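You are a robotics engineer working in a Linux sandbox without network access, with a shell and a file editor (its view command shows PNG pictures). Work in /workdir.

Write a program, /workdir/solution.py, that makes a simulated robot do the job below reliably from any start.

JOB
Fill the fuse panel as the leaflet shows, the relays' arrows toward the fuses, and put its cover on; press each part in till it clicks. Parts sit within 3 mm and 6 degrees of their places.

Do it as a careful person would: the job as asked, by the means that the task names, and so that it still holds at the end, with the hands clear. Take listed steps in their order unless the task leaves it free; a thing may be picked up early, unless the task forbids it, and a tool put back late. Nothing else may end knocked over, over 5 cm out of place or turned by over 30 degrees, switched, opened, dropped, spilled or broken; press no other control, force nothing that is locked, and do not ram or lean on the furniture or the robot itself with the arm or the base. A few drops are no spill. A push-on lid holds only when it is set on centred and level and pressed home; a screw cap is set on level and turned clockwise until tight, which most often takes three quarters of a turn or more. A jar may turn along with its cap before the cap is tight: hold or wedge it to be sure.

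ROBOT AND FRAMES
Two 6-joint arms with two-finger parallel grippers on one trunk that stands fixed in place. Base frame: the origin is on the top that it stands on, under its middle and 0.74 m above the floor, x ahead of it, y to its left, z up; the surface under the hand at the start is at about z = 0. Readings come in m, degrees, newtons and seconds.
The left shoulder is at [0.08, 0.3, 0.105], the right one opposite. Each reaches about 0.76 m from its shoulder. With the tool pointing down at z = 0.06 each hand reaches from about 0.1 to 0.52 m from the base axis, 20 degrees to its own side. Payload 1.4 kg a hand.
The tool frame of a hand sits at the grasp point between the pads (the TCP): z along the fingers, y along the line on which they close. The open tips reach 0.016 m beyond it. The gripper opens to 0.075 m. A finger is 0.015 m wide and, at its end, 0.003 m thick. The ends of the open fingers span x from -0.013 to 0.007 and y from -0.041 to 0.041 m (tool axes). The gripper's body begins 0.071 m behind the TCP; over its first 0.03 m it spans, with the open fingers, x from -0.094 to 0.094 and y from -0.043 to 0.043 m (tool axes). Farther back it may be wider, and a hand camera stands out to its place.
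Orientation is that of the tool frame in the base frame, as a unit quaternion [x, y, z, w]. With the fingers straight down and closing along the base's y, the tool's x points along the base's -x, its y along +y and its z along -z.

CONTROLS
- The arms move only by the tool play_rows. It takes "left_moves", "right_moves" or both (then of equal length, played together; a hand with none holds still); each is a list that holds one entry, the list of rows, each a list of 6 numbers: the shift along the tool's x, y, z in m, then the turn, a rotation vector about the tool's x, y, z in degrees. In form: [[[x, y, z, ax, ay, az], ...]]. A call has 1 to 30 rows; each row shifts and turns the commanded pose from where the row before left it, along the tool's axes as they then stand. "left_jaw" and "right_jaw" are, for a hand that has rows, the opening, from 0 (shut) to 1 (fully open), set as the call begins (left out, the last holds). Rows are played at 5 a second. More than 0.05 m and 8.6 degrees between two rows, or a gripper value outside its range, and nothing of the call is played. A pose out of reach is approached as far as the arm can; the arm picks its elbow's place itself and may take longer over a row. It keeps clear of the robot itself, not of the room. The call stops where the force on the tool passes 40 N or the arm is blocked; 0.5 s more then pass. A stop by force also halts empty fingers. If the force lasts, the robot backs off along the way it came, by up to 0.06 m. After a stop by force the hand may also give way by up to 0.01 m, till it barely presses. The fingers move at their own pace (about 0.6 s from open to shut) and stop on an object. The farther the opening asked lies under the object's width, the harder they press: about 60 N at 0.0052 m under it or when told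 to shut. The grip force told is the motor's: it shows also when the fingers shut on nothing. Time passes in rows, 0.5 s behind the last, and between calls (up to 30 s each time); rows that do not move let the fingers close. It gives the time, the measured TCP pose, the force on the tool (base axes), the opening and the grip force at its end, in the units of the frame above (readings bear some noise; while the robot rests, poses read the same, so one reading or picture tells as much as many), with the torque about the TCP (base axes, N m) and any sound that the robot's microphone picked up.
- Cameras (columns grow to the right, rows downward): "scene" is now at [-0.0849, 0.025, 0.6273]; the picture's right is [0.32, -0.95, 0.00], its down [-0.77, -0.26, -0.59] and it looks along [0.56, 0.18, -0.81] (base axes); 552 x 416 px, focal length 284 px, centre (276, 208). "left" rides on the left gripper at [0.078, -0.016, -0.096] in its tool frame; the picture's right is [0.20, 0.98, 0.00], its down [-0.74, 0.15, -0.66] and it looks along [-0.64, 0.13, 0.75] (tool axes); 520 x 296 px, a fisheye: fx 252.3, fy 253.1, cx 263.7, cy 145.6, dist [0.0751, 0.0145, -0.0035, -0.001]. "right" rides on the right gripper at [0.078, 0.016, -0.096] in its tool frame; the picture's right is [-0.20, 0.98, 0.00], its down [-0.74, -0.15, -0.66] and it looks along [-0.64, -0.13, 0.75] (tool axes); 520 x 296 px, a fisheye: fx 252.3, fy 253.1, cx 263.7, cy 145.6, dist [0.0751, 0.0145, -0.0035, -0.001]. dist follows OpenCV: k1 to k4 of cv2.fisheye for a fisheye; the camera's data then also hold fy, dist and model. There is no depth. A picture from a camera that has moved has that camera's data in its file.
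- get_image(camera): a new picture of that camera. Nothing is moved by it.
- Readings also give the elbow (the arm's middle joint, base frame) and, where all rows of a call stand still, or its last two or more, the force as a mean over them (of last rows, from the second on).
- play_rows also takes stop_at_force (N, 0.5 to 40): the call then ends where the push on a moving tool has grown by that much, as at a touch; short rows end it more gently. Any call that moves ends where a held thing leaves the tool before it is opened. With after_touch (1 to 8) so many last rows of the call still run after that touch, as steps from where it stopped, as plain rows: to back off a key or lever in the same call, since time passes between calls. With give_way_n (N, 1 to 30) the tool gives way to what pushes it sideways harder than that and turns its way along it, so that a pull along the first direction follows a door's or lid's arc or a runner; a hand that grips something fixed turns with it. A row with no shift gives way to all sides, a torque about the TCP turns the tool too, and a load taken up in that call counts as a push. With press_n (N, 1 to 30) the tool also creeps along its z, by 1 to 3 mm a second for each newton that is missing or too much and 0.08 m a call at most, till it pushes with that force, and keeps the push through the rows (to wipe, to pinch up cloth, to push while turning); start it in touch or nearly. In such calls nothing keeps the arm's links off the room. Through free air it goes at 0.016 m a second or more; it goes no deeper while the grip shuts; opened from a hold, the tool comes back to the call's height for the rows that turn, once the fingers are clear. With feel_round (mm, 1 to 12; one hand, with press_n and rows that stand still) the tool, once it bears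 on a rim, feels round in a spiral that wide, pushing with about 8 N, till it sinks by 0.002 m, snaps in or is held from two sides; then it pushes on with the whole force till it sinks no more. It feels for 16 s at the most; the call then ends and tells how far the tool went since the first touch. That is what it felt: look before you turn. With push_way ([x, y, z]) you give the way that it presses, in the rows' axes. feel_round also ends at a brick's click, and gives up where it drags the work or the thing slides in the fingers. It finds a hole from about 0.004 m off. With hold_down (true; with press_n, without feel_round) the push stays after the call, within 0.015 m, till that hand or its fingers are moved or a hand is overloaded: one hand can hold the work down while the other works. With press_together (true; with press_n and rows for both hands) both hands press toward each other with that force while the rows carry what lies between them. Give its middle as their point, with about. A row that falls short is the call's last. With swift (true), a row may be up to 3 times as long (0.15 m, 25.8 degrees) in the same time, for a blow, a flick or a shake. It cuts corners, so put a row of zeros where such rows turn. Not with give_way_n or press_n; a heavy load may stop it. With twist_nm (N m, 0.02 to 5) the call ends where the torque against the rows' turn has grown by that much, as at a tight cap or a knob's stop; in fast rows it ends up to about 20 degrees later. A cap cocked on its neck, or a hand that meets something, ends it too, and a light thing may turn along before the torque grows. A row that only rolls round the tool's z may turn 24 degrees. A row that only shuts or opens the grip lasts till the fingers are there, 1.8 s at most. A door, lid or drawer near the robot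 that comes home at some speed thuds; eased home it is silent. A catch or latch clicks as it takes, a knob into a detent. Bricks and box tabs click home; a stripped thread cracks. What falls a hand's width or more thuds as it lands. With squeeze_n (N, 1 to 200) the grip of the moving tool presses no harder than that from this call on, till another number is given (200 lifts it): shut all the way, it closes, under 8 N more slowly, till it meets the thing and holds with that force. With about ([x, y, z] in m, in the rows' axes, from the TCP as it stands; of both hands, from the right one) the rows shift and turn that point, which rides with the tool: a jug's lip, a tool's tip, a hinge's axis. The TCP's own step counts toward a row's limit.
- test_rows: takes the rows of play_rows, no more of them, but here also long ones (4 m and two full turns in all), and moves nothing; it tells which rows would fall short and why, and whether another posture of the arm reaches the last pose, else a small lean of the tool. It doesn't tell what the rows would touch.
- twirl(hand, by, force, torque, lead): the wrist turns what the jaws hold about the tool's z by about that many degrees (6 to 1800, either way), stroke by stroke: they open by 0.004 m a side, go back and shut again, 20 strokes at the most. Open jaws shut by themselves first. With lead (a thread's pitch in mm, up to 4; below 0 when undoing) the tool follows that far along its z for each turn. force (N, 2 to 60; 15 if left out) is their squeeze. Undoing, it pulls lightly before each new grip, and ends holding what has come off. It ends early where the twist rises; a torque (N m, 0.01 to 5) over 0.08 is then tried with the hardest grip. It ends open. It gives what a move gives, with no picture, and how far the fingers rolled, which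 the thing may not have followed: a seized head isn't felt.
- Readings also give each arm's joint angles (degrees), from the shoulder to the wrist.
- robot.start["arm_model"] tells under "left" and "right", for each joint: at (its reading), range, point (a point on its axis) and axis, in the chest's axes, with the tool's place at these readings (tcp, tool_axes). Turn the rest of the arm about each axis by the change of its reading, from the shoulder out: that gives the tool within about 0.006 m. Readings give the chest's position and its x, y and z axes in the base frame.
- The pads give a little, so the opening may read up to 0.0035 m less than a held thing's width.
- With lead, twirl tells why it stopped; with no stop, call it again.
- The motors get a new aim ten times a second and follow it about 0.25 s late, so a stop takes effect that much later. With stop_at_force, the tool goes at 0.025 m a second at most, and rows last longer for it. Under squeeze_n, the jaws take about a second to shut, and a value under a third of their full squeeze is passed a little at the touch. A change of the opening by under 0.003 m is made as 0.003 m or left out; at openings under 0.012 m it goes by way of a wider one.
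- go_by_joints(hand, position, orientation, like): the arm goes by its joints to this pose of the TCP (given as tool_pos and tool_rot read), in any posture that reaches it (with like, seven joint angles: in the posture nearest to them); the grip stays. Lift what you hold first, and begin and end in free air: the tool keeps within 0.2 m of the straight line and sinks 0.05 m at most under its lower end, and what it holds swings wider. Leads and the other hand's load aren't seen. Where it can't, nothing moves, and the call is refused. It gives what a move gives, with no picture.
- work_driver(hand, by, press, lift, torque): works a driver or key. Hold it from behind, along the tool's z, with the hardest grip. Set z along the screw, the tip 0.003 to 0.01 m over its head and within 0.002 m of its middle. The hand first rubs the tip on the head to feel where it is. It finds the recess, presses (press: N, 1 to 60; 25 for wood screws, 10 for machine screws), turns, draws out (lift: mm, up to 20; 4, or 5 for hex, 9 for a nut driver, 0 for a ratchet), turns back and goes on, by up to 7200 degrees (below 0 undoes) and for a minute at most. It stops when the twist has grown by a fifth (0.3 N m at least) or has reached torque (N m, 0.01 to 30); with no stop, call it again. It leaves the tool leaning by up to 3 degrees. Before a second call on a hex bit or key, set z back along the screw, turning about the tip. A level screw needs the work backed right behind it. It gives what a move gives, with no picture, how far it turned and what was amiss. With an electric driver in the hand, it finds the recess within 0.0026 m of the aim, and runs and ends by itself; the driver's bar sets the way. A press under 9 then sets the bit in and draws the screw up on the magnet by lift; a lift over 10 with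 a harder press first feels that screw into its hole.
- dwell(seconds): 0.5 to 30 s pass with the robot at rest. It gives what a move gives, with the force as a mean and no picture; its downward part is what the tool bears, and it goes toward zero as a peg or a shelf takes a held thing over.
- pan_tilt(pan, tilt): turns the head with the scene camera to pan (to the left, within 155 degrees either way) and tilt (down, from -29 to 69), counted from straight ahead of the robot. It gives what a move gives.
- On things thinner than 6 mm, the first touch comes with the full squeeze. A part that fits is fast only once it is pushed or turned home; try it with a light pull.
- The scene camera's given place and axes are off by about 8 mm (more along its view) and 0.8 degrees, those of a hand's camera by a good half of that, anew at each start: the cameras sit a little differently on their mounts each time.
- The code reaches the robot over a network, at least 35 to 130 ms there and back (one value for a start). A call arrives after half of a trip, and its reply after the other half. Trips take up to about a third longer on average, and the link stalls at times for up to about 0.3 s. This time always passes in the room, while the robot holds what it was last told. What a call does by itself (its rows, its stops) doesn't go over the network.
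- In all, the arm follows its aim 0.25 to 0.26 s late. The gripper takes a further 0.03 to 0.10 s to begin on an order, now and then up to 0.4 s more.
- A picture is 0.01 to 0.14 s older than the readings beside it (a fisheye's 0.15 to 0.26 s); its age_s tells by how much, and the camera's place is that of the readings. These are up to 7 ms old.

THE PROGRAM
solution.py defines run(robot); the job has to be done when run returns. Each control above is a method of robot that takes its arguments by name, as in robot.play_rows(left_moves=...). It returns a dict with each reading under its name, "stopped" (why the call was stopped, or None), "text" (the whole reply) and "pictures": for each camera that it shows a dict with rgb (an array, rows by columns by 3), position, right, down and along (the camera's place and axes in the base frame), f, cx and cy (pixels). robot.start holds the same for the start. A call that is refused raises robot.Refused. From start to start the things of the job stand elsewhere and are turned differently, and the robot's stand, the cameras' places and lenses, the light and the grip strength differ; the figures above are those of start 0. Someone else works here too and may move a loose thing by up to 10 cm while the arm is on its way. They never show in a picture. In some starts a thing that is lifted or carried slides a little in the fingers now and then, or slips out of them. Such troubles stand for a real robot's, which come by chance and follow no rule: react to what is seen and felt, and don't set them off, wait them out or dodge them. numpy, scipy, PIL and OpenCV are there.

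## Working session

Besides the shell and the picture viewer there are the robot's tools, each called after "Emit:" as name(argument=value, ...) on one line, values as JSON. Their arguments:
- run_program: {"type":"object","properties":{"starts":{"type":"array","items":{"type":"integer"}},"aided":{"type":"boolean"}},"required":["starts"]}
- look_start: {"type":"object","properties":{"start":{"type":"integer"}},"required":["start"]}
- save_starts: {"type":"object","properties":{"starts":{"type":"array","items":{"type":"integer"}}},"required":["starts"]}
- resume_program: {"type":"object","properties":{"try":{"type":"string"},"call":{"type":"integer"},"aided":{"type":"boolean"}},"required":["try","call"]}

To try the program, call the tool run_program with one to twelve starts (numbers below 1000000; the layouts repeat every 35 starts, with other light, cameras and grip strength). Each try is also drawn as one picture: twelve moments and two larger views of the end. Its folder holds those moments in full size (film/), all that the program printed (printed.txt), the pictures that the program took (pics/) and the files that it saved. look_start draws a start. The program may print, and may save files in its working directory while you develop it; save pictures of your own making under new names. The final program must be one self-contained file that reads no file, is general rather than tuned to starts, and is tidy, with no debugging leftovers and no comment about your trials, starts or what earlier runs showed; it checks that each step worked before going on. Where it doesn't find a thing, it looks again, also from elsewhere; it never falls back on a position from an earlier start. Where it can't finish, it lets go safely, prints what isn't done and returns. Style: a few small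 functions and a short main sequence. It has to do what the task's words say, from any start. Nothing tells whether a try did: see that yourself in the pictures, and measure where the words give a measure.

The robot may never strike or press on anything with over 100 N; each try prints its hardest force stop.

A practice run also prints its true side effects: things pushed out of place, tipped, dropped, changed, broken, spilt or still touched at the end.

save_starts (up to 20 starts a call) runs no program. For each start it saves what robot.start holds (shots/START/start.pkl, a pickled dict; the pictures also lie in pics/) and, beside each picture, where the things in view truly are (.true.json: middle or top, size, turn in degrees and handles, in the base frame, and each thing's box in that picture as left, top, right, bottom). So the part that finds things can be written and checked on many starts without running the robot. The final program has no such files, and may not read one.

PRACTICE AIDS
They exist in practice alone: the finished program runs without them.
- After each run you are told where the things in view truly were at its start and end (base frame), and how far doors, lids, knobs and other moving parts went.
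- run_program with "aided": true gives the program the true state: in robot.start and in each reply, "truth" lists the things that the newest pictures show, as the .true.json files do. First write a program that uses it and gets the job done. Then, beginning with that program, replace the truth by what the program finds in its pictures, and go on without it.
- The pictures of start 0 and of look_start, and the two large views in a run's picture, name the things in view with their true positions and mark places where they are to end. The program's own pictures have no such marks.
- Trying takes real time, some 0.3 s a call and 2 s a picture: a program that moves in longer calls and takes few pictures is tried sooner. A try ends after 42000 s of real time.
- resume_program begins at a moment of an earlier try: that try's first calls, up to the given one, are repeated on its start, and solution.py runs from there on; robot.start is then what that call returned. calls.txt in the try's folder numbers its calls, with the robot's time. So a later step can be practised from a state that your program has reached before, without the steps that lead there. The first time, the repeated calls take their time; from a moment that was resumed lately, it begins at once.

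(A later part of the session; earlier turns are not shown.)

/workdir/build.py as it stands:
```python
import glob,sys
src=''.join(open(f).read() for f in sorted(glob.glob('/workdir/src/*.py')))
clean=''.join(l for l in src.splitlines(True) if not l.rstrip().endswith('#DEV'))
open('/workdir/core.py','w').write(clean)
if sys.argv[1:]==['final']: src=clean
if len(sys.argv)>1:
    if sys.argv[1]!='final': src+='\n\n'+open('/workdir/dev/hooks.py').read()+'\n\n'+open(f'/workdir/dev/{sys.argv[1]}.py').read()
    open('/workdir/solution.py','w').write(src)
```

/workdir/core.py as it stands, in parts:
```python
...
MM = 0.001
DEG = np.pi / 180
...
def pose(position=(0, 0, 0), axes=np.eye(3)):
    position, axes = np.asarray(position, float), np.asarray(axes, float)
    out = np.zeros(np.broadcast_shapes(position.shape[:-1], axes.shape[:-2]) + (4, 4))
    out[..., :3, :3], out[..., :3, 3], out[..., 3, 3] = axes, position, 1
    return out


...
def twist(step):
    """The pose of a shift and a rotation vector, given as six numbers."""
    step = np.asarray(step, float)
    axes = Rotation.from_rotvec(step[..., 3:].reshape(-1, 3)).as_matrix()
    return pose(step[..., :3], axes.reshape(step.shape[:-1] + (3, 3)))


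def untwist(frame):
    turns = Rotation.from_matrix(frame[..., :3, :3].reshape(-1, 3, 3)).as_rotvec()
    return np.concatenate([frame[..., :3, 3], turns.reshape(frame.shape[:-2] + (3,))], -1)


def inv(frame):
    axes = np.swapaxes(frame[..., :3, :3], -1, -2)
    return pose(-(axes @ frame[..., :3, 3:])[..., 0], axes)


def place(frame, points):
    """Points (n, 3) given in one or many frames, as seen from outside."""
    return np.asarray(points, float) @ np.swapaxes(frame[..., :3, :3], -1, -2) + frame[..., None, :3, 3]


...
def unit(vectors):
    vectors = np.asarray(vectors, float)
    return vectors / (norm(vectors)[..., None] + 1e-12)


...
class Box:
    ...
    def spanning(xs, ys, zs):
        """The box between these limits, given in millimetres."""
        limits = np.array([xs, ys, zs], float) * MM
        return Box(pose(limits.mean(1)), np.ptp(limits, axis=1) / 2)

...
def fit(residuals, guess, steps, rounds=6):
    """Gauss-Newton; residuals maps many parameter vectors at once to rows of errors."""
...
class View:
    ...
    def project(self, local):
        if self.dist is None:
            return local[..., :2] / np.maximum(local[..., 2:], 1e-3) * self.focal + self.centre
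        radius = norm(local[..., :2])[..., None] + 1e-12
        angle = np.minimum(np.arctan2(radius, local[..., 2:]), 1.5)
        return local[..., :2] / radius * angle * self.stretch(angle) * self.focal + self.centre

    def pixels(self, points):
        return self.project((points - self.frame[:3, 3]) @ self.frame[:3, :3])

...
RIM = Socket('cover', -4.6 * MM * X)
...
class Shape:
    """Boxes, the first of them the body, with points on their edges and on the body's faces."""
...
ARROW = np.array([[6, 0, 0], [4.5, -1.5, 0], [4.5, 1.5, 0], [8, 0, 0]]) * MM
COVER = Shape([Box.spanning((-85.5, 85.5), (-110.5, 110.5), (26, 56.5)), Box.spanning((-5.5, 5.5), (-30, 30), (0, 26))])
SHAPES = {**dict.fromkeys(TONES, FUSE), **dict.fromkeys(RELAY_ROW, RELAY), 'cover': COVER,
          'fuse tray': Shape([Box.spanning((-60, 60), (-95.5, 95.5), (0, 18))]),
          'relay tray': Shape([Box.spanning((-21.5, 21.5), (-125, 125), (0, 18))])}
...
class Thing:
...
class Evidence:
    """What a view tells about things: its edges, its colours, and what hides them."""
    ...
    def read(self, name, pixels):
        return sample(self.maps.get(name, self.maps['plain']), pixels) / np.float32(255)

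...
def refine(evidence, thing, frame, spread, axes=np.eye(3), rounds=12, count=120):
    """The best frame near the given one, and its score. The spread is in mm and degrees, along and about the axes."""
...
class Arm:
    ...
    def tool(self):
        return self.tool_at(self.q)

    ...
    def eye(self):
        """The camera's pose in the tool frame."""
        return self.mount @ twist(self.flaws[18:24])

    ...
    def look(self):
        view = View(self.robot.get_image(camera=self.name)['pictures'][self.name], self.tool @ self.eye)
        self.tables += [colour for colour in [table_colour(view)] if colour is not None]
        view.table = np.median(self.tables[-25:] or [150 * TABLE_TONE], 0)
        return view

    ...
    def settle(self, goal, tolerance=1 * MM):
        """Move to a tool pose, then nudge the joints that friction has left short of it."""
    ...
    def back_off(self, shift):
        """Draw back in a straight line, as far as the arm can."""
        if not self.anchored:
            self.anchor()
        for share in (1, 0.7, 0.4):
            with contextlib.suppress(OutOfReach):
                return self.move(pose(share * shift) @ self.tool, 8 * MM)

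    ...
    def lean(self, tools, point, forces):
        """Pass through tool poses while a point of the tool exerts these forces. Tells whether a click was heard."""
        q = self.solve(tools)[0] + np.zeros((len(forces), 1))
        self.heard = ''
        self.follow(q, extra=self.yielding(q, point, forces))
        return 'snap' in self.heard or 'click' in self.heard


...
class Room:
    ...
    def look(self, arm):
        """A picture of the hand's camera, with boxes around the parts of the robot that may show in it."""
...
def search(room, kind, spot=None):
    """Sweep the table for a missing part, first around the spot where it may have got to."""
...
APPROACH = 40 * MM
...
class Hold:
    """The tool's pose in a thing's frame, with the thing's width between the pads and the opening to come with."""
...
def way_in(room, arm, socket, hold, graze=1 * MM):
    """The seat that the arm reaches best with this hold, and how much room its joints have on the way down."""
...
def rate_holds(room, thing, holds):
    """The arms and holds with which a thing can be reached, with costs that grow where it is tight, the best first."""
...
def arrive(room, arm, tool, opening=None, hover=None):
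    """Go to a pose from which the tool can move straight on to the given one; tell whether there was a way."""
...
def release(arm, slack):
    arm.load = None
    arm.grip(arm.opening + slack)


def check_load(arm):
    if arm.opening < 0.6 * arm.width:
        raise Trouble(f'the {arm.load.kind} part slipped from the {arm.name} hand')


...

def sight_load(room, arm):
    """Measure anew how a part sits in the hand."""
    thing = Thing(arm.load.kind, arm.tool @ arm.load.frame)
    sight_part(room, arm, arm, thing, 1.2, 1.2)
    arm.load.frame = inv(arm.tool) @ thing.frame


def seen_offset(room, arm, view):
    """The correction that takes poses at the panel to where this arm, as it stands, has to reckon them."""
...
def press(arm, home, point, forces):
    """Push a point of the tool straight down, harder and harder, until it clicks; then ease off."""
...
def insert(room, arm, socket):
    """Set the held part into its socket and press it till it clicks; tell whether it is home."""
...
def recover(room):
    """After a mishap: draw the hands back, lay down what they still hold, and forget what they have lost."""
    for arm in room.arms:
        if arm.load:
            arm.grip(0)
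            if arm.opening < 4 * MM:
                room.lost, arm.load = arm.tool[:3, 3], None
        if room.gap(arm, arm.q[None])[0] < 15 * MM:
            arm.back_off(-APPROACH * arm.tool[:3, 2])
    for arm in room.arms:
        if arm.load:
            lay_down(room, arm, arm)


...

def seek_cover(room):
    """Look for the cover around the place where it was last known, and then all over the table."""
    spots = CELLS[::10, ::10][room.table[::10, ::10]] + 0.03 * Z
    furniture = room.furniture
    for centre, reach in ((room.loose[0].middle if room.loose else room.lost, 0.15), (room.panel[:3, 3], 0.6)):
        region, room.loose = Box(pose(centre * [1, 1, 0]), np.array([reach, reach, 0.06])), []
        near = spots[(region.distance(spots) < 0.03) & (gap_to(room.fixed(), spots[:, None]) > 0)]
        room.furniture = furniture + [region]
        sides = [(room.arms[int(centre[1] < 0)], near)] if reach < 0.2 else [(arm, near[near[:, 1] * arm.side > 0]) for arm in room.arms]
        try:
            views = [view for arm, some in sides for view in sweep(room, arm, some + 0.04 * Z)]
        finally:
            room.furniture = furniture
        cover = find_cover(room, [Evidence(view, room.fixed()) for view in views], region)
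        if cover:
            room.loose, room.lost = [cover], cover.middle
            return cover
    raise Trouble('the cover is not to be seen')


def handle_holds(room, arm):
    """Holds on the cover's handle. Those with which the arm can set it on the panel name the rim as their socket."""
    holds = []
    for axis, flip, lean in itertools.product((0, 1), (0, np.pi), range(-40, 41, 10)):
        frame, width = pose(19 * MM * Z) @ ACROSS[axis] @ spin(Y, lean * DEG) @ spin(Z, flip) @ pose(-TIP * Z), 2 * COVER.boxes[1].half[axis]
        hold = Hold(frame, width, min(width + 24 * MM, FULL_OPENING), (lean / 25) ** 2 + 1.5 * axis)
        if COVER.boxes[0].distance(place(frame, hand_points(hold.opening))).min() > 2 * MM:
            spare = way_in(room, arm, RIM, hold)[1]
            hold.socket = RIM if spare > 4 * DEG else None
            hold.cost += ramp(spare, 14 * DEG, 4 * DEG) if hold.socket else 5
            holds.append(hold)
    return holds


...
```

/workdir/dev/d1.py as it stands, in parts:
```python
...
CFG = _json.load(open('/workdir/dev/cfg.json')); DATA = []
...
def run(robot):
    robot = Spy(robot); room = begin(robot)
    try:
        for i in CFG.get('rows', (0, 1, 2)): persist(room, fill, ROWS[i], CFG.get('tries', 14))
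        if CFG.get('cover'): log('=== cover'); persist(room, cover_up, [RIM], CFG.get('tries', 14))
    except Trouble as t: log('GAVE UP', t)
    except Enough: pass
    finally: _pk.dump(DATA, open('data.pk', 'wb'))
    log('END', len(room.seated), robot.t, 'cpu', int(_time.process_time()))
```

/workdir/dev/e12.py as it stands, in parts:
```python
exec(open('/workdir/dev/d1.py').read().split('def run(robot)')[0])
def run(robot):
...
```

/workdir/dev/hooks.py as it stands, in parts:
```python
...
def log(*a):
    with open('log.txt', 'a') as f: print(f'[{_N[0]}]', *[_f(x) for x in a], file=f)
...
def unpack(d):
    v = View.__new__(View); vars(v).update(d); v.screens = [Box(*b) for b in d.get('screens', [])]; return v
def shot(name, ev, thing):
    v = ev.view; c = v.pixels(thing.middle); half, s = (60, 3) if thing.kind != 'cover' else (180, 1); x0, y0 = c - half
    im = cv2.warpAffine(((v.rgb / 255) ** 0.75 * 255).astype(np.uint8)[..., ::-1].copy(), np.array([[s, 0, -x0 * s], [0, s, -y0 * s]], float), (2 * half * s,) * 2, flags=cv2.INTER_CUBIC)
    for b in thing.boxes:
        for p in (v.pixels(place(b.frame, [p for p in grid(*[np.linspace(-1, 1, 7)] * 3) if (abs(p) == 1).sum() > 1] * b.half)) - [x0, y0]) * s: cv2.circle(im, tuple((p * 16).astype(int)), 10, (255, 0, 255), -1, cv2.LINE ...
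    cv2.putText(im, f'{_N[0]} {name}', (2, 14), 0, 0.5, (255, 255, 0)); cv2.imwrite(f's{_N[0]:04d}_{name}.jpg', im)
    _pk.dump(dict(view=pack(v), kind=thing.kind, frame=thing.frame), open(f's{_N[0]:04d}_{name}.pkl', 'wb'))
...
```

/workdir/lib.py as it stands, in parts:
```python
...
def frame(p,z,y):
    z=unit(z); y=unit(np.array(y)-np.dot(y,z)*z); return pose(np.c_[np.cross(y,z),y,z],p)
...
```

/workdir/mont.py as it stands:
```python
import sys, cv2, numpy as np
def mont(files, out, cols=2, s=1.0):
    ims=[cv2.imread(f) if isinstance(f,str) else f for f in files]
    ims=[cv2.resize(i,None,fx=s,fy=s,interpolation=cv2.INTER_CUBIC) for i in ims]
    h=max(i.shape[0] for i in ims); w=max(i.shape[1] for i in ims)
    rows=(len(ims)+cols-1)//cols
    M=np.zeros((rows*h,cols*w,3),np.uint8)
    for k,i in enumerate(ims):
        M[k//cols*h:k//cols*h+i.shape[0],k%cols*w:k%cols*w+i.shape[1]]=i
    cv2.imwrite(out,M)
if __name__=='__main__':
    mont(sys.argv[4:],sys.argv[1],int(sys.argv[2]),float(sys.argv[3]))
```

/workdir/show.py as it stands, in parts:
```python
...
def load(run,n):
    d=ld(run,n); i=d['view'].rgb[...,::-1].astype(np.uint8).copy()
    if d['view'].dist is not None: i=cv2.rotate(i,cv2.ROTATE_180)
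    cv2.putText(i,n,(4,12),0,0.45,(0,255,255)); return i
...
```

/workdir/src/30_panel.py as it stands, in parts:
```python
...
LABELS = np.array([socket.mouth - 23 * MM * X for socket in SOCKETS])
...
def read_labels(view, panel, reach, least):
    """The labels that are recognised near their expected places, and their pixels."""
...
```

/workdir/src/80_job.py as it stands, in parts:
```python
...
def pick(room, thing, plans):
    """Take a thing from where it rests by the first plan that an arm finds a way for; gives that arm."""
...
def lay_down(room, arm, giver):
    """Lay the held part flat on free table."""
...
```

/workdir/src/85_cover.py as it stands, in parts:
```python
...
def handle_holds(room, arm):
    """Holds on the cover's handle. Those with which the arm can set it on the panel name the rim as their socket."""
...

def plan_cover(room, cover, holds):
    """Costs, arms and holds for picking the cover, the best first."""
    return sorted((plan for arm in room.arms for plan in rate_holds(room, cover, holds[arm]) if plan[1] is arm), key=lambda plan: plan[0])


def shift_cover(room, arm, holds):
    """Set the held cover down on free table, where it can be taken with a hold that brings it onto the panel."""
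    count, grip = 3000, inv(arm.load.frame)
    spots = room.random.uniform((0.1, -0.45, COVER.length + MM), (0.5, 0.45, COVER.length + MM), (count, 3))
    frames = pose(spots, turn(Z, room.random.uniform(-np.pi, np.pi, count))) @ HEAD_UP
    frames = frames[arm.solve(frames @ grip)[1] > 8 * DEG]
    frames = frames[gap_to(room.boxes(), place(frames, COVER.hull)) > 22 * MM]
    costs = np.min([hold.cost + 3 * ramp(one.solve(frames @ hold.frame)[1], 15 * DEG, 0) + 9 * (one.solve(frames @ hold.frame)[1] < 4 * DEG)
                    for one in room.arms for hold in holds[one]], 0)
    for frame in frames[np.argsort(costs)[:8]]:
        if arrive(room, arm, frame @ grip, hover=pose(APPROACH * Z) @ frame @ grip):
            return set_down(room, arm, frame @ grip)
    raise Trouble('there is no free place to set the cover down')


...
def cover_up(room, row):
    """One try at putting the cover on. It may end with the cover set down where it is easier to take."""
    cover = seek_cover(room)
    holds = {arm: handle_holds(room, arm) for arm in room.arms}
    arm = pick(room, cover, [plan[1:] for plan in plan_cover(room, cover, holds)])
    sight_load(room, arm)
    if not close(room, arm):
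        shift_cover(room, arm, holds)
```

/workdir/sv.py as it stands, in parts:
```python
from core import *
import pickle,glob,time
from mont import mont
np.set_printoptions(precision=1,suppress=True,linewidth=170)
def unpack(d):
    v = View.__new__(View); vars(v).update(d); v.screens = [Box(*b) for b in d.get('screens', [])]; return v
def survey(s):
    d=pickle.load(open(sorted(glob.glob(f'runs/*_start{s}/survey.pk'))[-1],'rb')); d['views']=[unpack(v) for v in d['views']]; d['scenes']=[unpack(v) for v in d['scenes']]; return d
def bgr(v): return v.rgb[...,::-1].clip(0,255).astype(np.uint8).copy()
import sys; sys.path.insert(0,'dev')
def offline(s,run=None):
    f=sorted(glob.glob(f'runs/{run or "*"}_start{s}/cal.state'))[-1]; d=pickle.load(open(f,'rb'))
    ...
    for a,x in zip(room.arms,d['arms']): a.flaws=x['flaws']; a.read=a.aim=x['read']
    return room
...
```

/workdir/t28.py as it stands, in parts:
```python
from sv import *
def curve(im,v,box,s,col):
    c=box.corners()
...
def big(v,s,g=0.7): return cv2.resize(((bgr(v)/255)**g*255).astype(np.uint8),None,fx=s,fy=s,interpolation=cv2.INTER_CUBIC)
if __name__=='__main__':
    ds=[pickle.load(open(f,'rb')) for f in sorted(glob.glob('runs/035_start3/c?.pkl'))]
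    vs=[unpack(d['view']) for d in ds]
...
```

View /workdir/v/a.png

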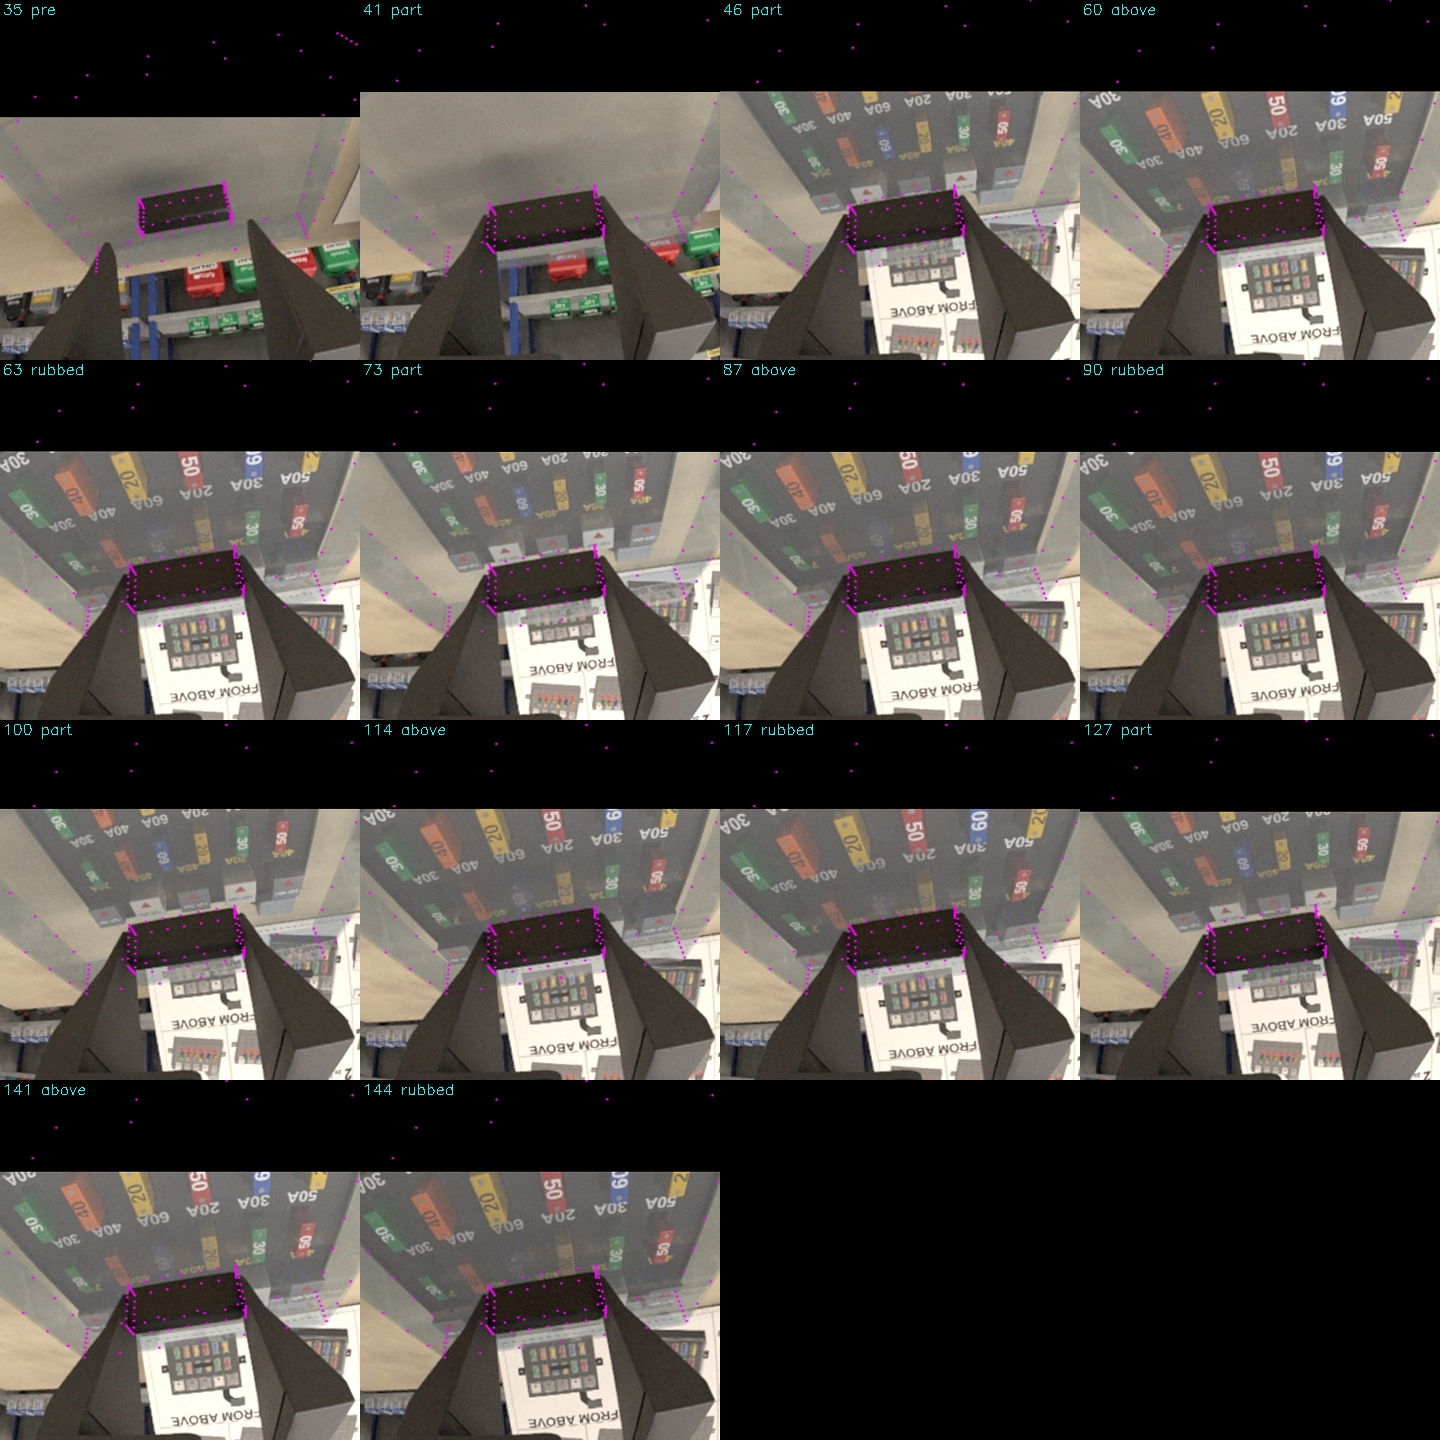

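View /workdir/runs/036_start3/film.png

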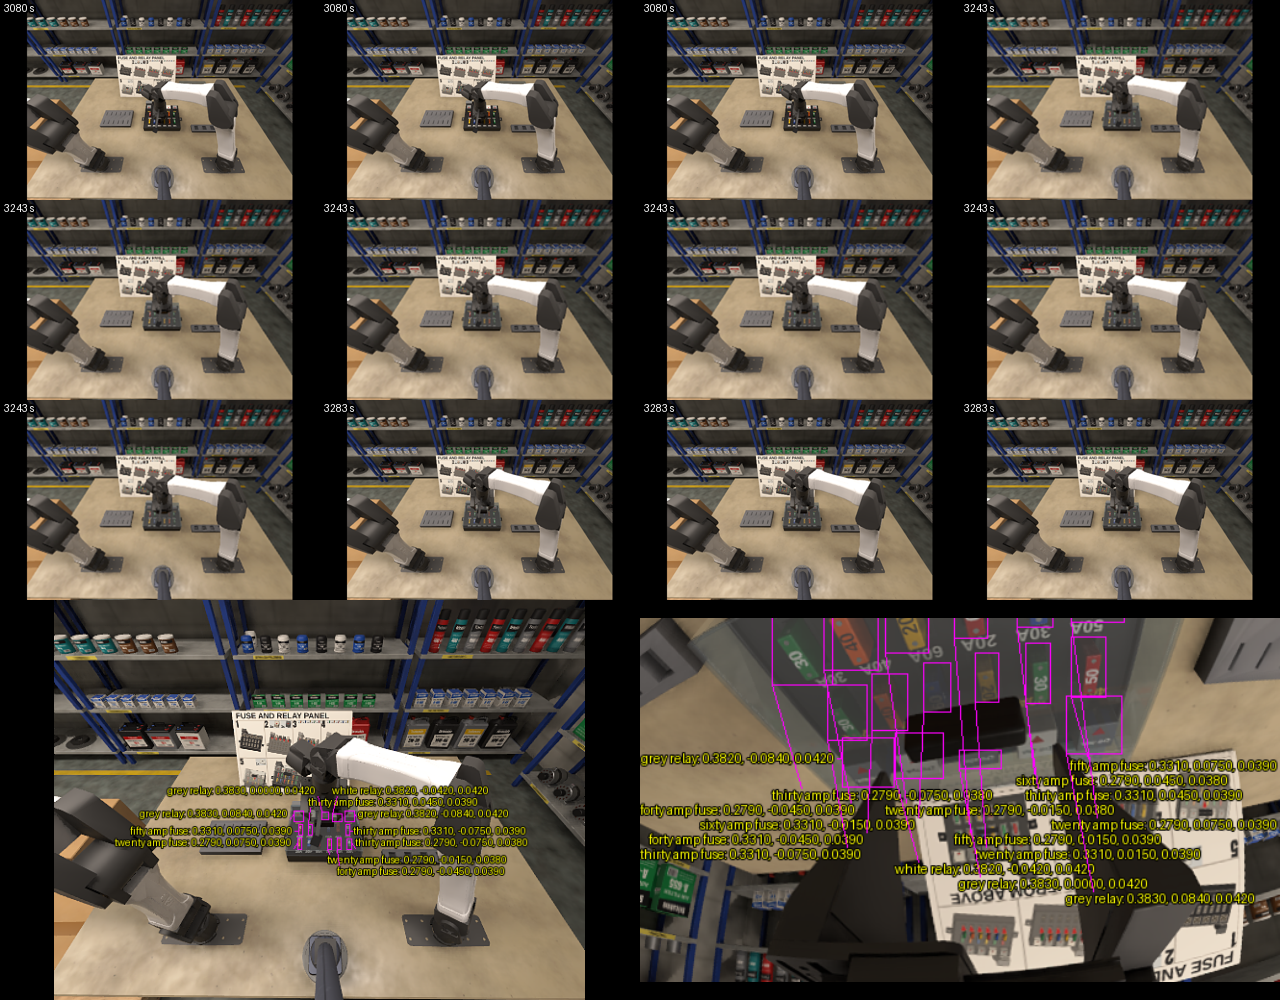

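```bash
cd /workdir; python3 build.py; rm -f v/a.png; cat > t32.py <<'E'
from t28 import *
np.set_printoptions(precision=2)
st=pickle.load(open('runs/036_start3/k18.state','rb')); panel=st['panel']
seat=st['seated'][17][1]
ds=[pickle.load(open(f,'rb')) for f in sorted(glob.glob('runs/036_start3/s*_rubbed.pkl'))]
vs=[unpack(d['view']) for d in ds]; ims=[]
for v,d in zip(vs,ds):
    f0=v.frame.copy(); found,spots=read_labels(v,panel,3*MM,0.6); print(found)
    points=place(panel,LABELS[found])
    def misses(steps):
        e=v.project(place(inv(f0@twist(steps)),points))-spots
        return np.concatenate([e.reshape(len(steps),-1)/0.3,steps/np.repeat([3*MM,0.6*DEG],3)],1)
    s=fit(misses,np.zeros(6),np.full(6,1e-5),10); v.frame=f0@twist(s); print(s/np.repeat([MM,DEG],3),(v.pixels(points)-spots).round(1).ravel())
inhand=inv(vs[-1].frame)@seat
for v in vs:
    print('rel',untwist(inv(seat)@v.frame@inhand)/np.repeat([MM,DEG],3))
    s=5; im=big(v,s,0.5)
    for b in Thing('cover',v.frame@inhand).boxes: curve(im,v,b,s,(0,0,255))
    ims.append(im[250:850,500:2100])
mont(ims[::3],'v/a.png',1,1)
E
python3 t32.py
```

```text
[ 5  6  7  9 10]
[ 0.69  0.59  0.05 -0.12 -0.4   0.08] [-0.   0.1 -0.  -0.   0.  -0.1  0.2 -0.  -0.1  0.1]
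[ 5  6  7  9 10]
[ 0.45  0.74  0.2  -0.12 -0.38  0.17] [ 0.   0.1 -0.1 -0.  -0.  -0.1  0.2 -0.  -0.1  0.1]
[ 5  6  7  9 10]
[ 0.68  0.54 -0.25 -0.09 -0.27  0.04] [ 0.   0.1 -0.1 -0.  -0.  -0.   0.2 -0.1 -0.2  0.1]
[ 5  6  7  8  9 10]
[ 0.7   0.56  0.13 -0.13 -0.39 -0.01] [ 0.   0.1 -0.1 -0.1 -0.1 -0.1  0.1  0.   0.1 -0.  -0.2  0. ]
rel [ 2.53  0.82 -6.32 -0.32 -0.52  0.36]
rel [ 3.06  0.53 -5.85 -0.52 -1.27  0.53]
rel [ 4.97 -0.2  -2.77  0.08 -1.47 -0.09]
rel [-0. -0.  0.  0.  0.  0.]
```

View /workdir/v/a.png

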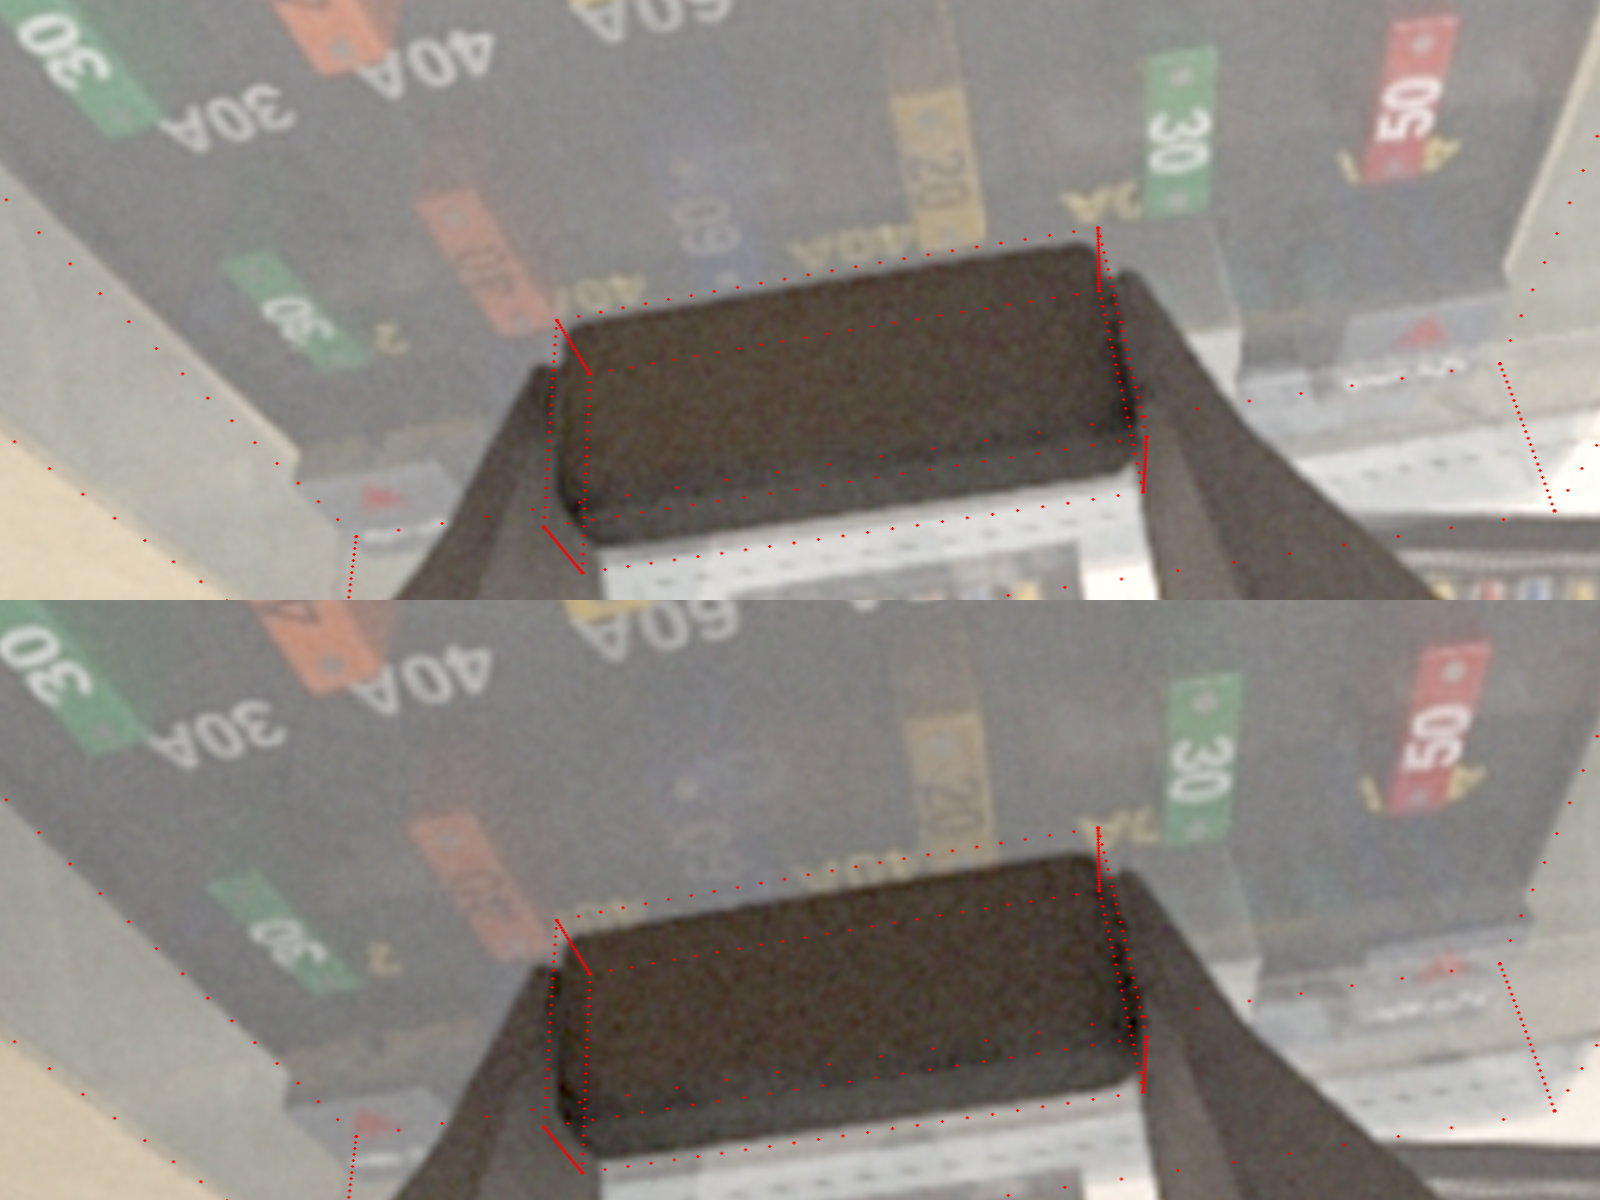

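```bash
cd /workdir; cat > t33.py <<'E'
from t28 import *
import core
np.set_printoptions(precision=2)
ds=[pickle.load(open(f,'rb')) for f in sorted(glob.glob('runs/035_start3/c?.pkl'))[:4]]
items=[(Evidence(unpack(d['view'])),d['cover']) for d in ds]
for f in ('s0035_pre','s0041_part','s0046_part','s0127_part'):
    d=pickle.load(open(f'runs/036_start3/{f}.pkl','rb')); items.append((Evidence(unpack(d['view'])),d['frame']))
def mk(p):
    hx,hy,h0,h1,wall,bx,by=p
    return Shape([Box.spanning((-bx,bx),(-by,by),(56.5-wall,56.5)),Box.spanning((-hx,hx),(-hy,hy),(h0,h1))])
def score(p):
    SHAPES['cover']=mk(p); tot=0
    for i,(ev,f) in enumerate(items):
        th=Thing('cover',f); g,s=refine([ev],th,f,(2,2,2,0.4,0.4,0.5),rounds=10,count=80); tot+=s
        if keep: items[i]=(ev,g)
    return tot
keep=True; p=np.array([4.5,29.5,1,25,30.5,85,110]); score(p); print(score(p)); keep=False
for it in range(2):
  for k in range(7):
    vals=np.array([-1.2,-0.6,0,0.6,1.2]); sc=[score(p+v*np.eye(7)[k]) for v in vals]
    c=np.polyfit(vals,sc,2); best=np.clip(-c[1]/2/c[0],-1.2,1.2) if c[0]<0 else vals[np.argmax(sc)]
    p[k]+=best; print(k,np.round(sc,1),p)
  keep=True; score(p); keep=False
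E
time python3 t33.py
```

```text
170.29326386465382
0 [137.5 155.5 170.7 178.6 175.2] [  5.33  29.5    1.    25.    30.5   85.   110.  ]
1 [164.6 174.6 178.5 174.8 167.1] [  5.33  29.55   1.    25.    30.5   85.   110.  ]
2 [157.9 169.4 178.4 178.2 175.4] [  5.33  29.55   1.49  25.    30.5   85.   110.  ]
3 [173.7 178.  182.4 174.7 164.6] [  5.33  29.55   1.49  24.78  30.5   85.   110.  ]
4 [175.1 178.  178.8 175.1 171.4] [  5.33  29.55   1.49  24.78  30.25  85.   110.  ]
5 [177.1 179.5 179.1 176.5 173.2] [  5.33  29.55   1.49  24.78  30.25  84.66 110.  ]
6 [178.5 178.9 179.5 178.6 176.3] [  5.33  29.55   1.49  24.78  30.25  84.66 109.7 ]
0 [154.7 172.  180.5 177.5 167.1] [  5.52  29.55   1.49  24.78  30.25  84.66 109.7 ]
1 [168.8 179.  180.6 175.5 167.7] [  5.52  29.49   1.49  24.78  30.25  84.66 109.7 ]
2 [167.3 178.2 180.9 181.4 176.5] [  5.52  29.49   1.76  24.78  30.25  84.66 109.7 ]
3 [173.4 179.9 182.  181.7 173.3] [  5.52  29.49   1.76  24.8   30.25  84.66 109.7 ]
4 [176.4 180.2 181.9 179.5 175.9] [  5.52  29.49   1.76  24.8   30.22  84.66 109.7 ]
5 [179.6 181.2 181.9 180.2 176.3] [  5.52  29.49   1.76  24.8   30.22  84.43 109.7 ]
6 [180.2 181.4 181.9 180.9 179.4] [  5.52  29.49   1.76  24.8   30.22  84.43 109.57]
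real	0m36.871s
user	0m36.952s
sys	0m0.076s
```

```bash
cd /workdir; cat > ed.py <<'E'
def sub(f,a,b,n=1):
    f='/workdir/'+f; s=open(f).read(); assert a in s,(f,a); open(f,'w').write(s.replace(a,b) if n==0 else s.replace(a,b,n))
def func(f,name,new):
    """replace a top-level function"""
    import re
    f='/workdir/'+f; s=open(f).read(); m=re.search(r'^def '+name+r'\(.*?(?=^\n\n\S|\Z)',s,re.S|re.M); assert m,name
    open(f,'w').write(s[:m.start()]+new.lstrip('\n')+s[m.end():])
def meth(f,name,new):
    import re
    f='/workdir/'+f; s=open(f).read(); m=re.search(r'^    def '+name+r'\(.*?(?=^\n    (?:def|@)|^\n\n\S|\Z)',s,re.S|re.M); assert m,name
    open(f,'w').write(s[:m.start()]+new.lstrip('\n')+s[m.end():])
E
python3 - <<'E'
from ed import *
sub('src/35_parts.py','''Box.spanning((-85.5, 85.5), (-110.5, 110.5), (26, 56.5)), Box.spanning((-5.5, 5.5), (-30, 30), (0, 26))''','''Box.spanning((-84.7, 84.7), (-109.7, 109.7), (24.5, 54.7)), Box.spanning((-5.5, 5.5), (-29.5, 29.5), (0, 23))''')
sub('src/85_cover.py','pose(19 * MM * Z)','pose(18 * MM * Z)')
func('src/85_cover.py','close','''
def catch_lip(room, arm, seat, corner):
    """Dip a corner of the cover just outside the panel's lip, draw it against the lip and level the cover.
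    Gives the tool pose for the seat, and whether the cover has clicked already."""
    grip, foot = inv(arm.load.frame), pose(COVER.length * Z)
    # At each stage: the shift toward the corner and downward (mm), the dip (degrees), the pull and the push (N).
    stages = [[3, -12, 1.2, 0, 0], [3, -4, 1.2, 0, 0], [3, -2, 1.2, 0, 1], [-2, -2, 1.2, 5, 2], [-2, 0, 0, 5, 3], [0, 0, 0, 0, 6]]
    shift, depth, dip, pull, push = (np.interp(np.arange(24), (0, 3, 5, 13, 18, 22), column) for column in np.transpose(stages))
    steps = np.c_[(np.outer(shift, corner) + np.outer(depth, Z)) * MM, np.outer(dip, np.cross(unit(corner), Z)) * DEG]
    tools, offset = seat @ foot @ twist(steps) @ inv(foot) @ grip, np.eye(4)
    for height in (12 * MM, 0):
        arm.settle(offset @ pose(height * Z) @ tools[0])
        offset = seen_offset(room, arm, room.look(arm))
    forces = (np.outer(push, Z) - np.outer(pull, corner)) @ seat[:3, :3].T
    return offset @ seat @ grip, arm.lean(offset @ tools, (arm.load.frame @ foot)[:3, 3], forces)


def close(room, arm):
    """Set the held cover over the panel's lip and press it till it clicks; tell whether it did."""
    hold = Hold(inv(arm.load.frame), arm.opening, arm.opening)
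    seat, spare = way_in(room, arm, RIM, hold)
    if spare < 0 or not arrive(room, arm, seat @ hold.frame, hover=pose(55 * MM * Z) @ seat @ hold.frame):
        return False
    for corner in np.array([[1, 1, 0], [-1, -1, 0], [1, -1, 0], [-1, 1, 0]] * 2):
        check_load(arm)
        home, clicked = catch_lip(room, arm, seat, corner)
        log('caught', corner, clicked, untwist(inv(seen_offset(room, arm, room.look(arm)) @ seat) @ arm.tool @ arm.load.frame) / np.repeat([MM, DEG], 3))  #DEV
        if press(arm, home, place(arm.load.frame, [COVER.length * Z])[0], (12,) if clicked else (12, 18, 23, 28)) or clicked:
            offset = seen_offset(room, arm, room.look(arm)); log('home', untwist(inv(offset @ seat) @ arm.tool @ arm.load.frame) / np.repeat([MM, DEG], 3)); shot('home', Evidence(room.look(arm)), Thing('cover', offset @ seat))  #DEV
            room.seated[RIM] = Thing('cover', seat)
            release(arm, 14 * MM)
            arm.back_off(APPROACH * unit(Z - arm.tool[:3, 2]))
            return True
        # The cover rests level on the lip, which tells how it sits in the fingers.
        view = room.look(arm)
        resting = Thing('cover', seen_offset(room, arm, view) @ pose(LIP * Z) @ seat)
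        frame = refine([Evidence(view)], resting, resting.frame, (2.5, 2.5, 0, 0, 0, 0.8))[0]
        log('resting', untwist(inv(resting.frame) @ frame) / np.repeat([MM, DEG], 3), untwist(inv(arm.load.frame) @ inv(arm.tool) @ frame) / np.repeat([MM, DEG], 3)); shot('rest', Evidence(view), Thing('cover', frame))  #DEV
        arm.load.frame = inv(arm.tool) @ frame
        arm.back_off(0.02 * Z)
    arm.back_off(APPROACH * Z)
    return False
''')
sub('src/85_cover.py','''
def seek_cover''','''
LIP = 3 * MM


def seek_cover''')
sub('src/85_cover.py','''    sight_load(room, arm)
    if not close''','''    sight_load(room, arm)
    keep(room, 'c')  #DEV
    if not close''')
E
python3 - <<'E'
import sys; sys.path.insert(0,'/workdir')
from ed import *
sub('dev/d1.py','''        for i in CFG.get('rows', (0, 1, 2))''','''        for arm in room.arms:
            if arm.load and arm.load.kind == 'cover': close(room, arm)
        for i in CFG.get('rows', (0, 1, 2))''')
E
python3 build.py d1; python3 -c "
from core import *
c=np.array([1,1,0]); print(place(twist(np.r_[0,0,0,np.cross(unit(c),Z)*DEG]),[c*0.1]))"
```

```text
[[0.09998477 0.09998477 0.00246814]]
```

Emit:
resume_program(try="034_start3", call=1708)

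```text
start 3: the program ran to its end; ended at 3167 s after 70 calls; force stops 0; side effects: none; picture: runs/037_start3/film.png
truly, at the start (base frame, m): fifty amp fuse middle [0.477, 0.153, 0.005], turned 30.0 degrees; thirty amp fuse middle [0.545, 0.377, 0.005], turned -72.0 degrees; twenty amp fuse middle [0.427, 0.284, 0.005], turned -90.0 degrees; sixty amp fuse middle [0.47, 0.373, 0.005], turned 84.0 degrees; forty amp fuse middle [0.234, 0.184, 0.005], turned -134.0 degrees; thirty amp fuse middle [0.367, 0.133, 0.005], turned -170.0 degrees; sixty amp fuse middle [0.184, -0.088, 0.005], turned -21.0 degrees; fifty amp fuse middle [0.391, 0.455, 0.005], turned 164.0 degrees; twenty amp fuse middle [0.455, 0.21, 0.005], turned 88.0 degrees; forty amp fuse middle [0.202, 0.021, 0.005], turned -86.0 degrees; thirty amp fuse middle [0.115, 0.018, 0.005], turned -164.0 degrees; grey relay middle [0.159, -0.207, 0.014], turned -145.0 degrees; white relay middle [0.117, -0.045, 0.014], turned 45.0 degrees; grey relay middle [0.395, -0.384, 0.014], turned -80.0 degrees; grey relay middle [0.439, -0.142, 0.014], turned 155.0 degrees; white relay middle [0.299, -0.462, 0.014], turned -13.0 degrees
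truly, at the end (base frame, m): fifty amp fuse middle [0.331, 0.075, 0.039], turned 90.0 degrees; thirty amp fuse middle [0.279, -0.075, 0.038], turned 90.0 degrees; twenty amp fuse middle [0.279, -0.015, 0.038], turned 90.0 degrees; sixty amp fuse middle [0.279, 0.045, 0.038], turned 90.0 degrees; forty amp fuse middle [0.279, -0.045, 0.039], turned 90.0 degrees; thirty amp fuse middle [0.331, 0.045, 0.039], turned -90.0 degrees; twenty amp fuse middle [0.279, 0.075, 0.039], turned 90.0 degrees; sixty amp fuse middle [0.331, -0.015, 0.039], turned 90.0 degrees; fifty amp fuse middle [0.279, 0.015, 0.039], turned -90.0 degrees; twenty amp fuse middle [0.331, 0.015, 0.039], turned -90.0 degrees; forty amp fuse middle [0.331, -0.045, 0.039], turned 90.0 degrees; thirty amp fuse middle [0.331, -0.075, 0.039], turned 90.0 degrees; grey relay middle [0.382, -0.084, 0.042], turned -89.0 degrees; white relay middle [0.382, -0.042, 0.042], turned -90.0 degrees; grey relay middle [0.383, 0.0, 0.042], turned -92.0 degrees; grey relay middle [0.383, 0.084, 0.042], turned -90.0 degrees
```

```bash
cd /workdir; cut -c1-200 runs/037_start3/log.txt; tail -5 runs/037_start3/printed.txt; rm -f v/a.png; python3 mont.py v/a.png 4 1 runs/037_start3/s*.jpg
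```

```text
[2] === cover
[30] cover 7 [601.9 -262.8 54.7] 89.28
[35] pre cover right 1 tilt 19 open 75.0 q 1.14
[41] down [-0.2 0.9 -1.9]
[44] load [-1.1 0.4 1.4 0.5 -0.4 -0.1] 0.99
[44] kept c t 3129.1
[54] labels [6 7] rms 0.04 [-0.7 0.7 -0.4 -0.0 -0.0 -0.1]
[60] labels [6 7] rms 0.05 [-1.4 0.0 -0.7 0.0 -0.0 -0.1]
[62] labels [6 7] rms 0.04 [0.7 0.3 0.4 0.0 0.0 -0.1]
[62] caught [1 1 0] False [-1.4 0.0 -1.1 0.5 -0.0 -0.3]
[64] TEXT play_rows  heard: snap
[64] pressed True 18 F 14.8 3161.3
[67] labels [6 7] rms 0.03 [-0.7 0.1 -0.2 0.0 -0.0 -0.1]
[67] home [-1.2 -0.3 0.3 0.3 -0.2 -0.3]
[70] kept k18 t 3167.0
[70] === seated 18 cpu 7
[70] END 18 3167.0 cpu 7
```

```bash
cd /workdir; python3 - <<'E'
from ed import *
sub('src/80_job.py','''    for arm in room.arms:
        if arm.load:
            lay_down(room, arm, arm)
''','''    for arm in room.arms:
        if arm.load and arm.load.shape is COVER:
            shift_cover(room, arm)
        elif arm.load:
            lay_down(room, arm, arm)
''')
sub('src/85_cover.py','def shift_cover(room, arm, holds):','def shift_cover(room, arm):')
sub('src/85_cover.py','for one in room.arms for hold in holds[one]], 0)','for one in room.arms for hold in handle_holds(room, one)], 0)')
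sub('src/85_cover.py','shift_cover(room, arm, holds)','shift_cover(room, arm)')
func('src/85_cover.py','plan_cover','''
def plan_cover(room, cover):
    """Arms and holds for picking the cover, the best first."""
    plans = [plan for arm in room.arms for plan in rate_holds(room, cover, handle_holds(room, arm)) if plan[1] is arm]
    return [plan[1:] for plan in sorted(plans, key=lambda plan: plan[0])]
''')
sub('src/85_cover.py','''    holds = {arm: handle_holds(room, arm) for arm in room.arms}
    arm = pick(room, cover, [plan[1:] for plan in plan_cover(room, cover, holds)])
''','''    arm = pick(room, cover, plan_cover(room, cover))
''')
E
cat > sm.py <<'E'
import sys,glob,re
for d in sorted(glob.glob(f'/workdir/runs/{sys.argv[1]}*'),key=lambda d:int(d.split('start')[1])):
    L=open(d+'/log.txt').read().splitlines(); c=lambda p:sum(bool(re.search(p,l)) for l in L)
    print('##',d.split('/')[-1],L[-1][:60],'| picks',c(' pre '),'laid',c(' laid '),'rubs',c(' rub '),'stuck',c(' stuck '),'noway',c('no way in'),'lean',c('LEAN'),'cover tries',c(' caught '))
    out=[]
    for l in L:
        if re.search('TROUBLE|GAVE UP|TEXT(?!.*heard: snap$)',l): out.append(re.sub(r' \d+\.\d+$','',l.replace('TROUBLE ','').replace('TEXT play_rows ','').replace('the ',''))[:int(sys.argv[2]) if sys.argv[2:] else 70])
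    if out: print('   ','; '.join(out[:14]),'...' if len(out)>14 else '')
    p=open(d+'/printed.txt').read().strip()
    if p: print('    PRINTED',p[-400:])
E
echo '{"n":18,"tries":10,"cover":1}' > dev/cfg.json; python3 build.py d1
```

```text
(no output)
```

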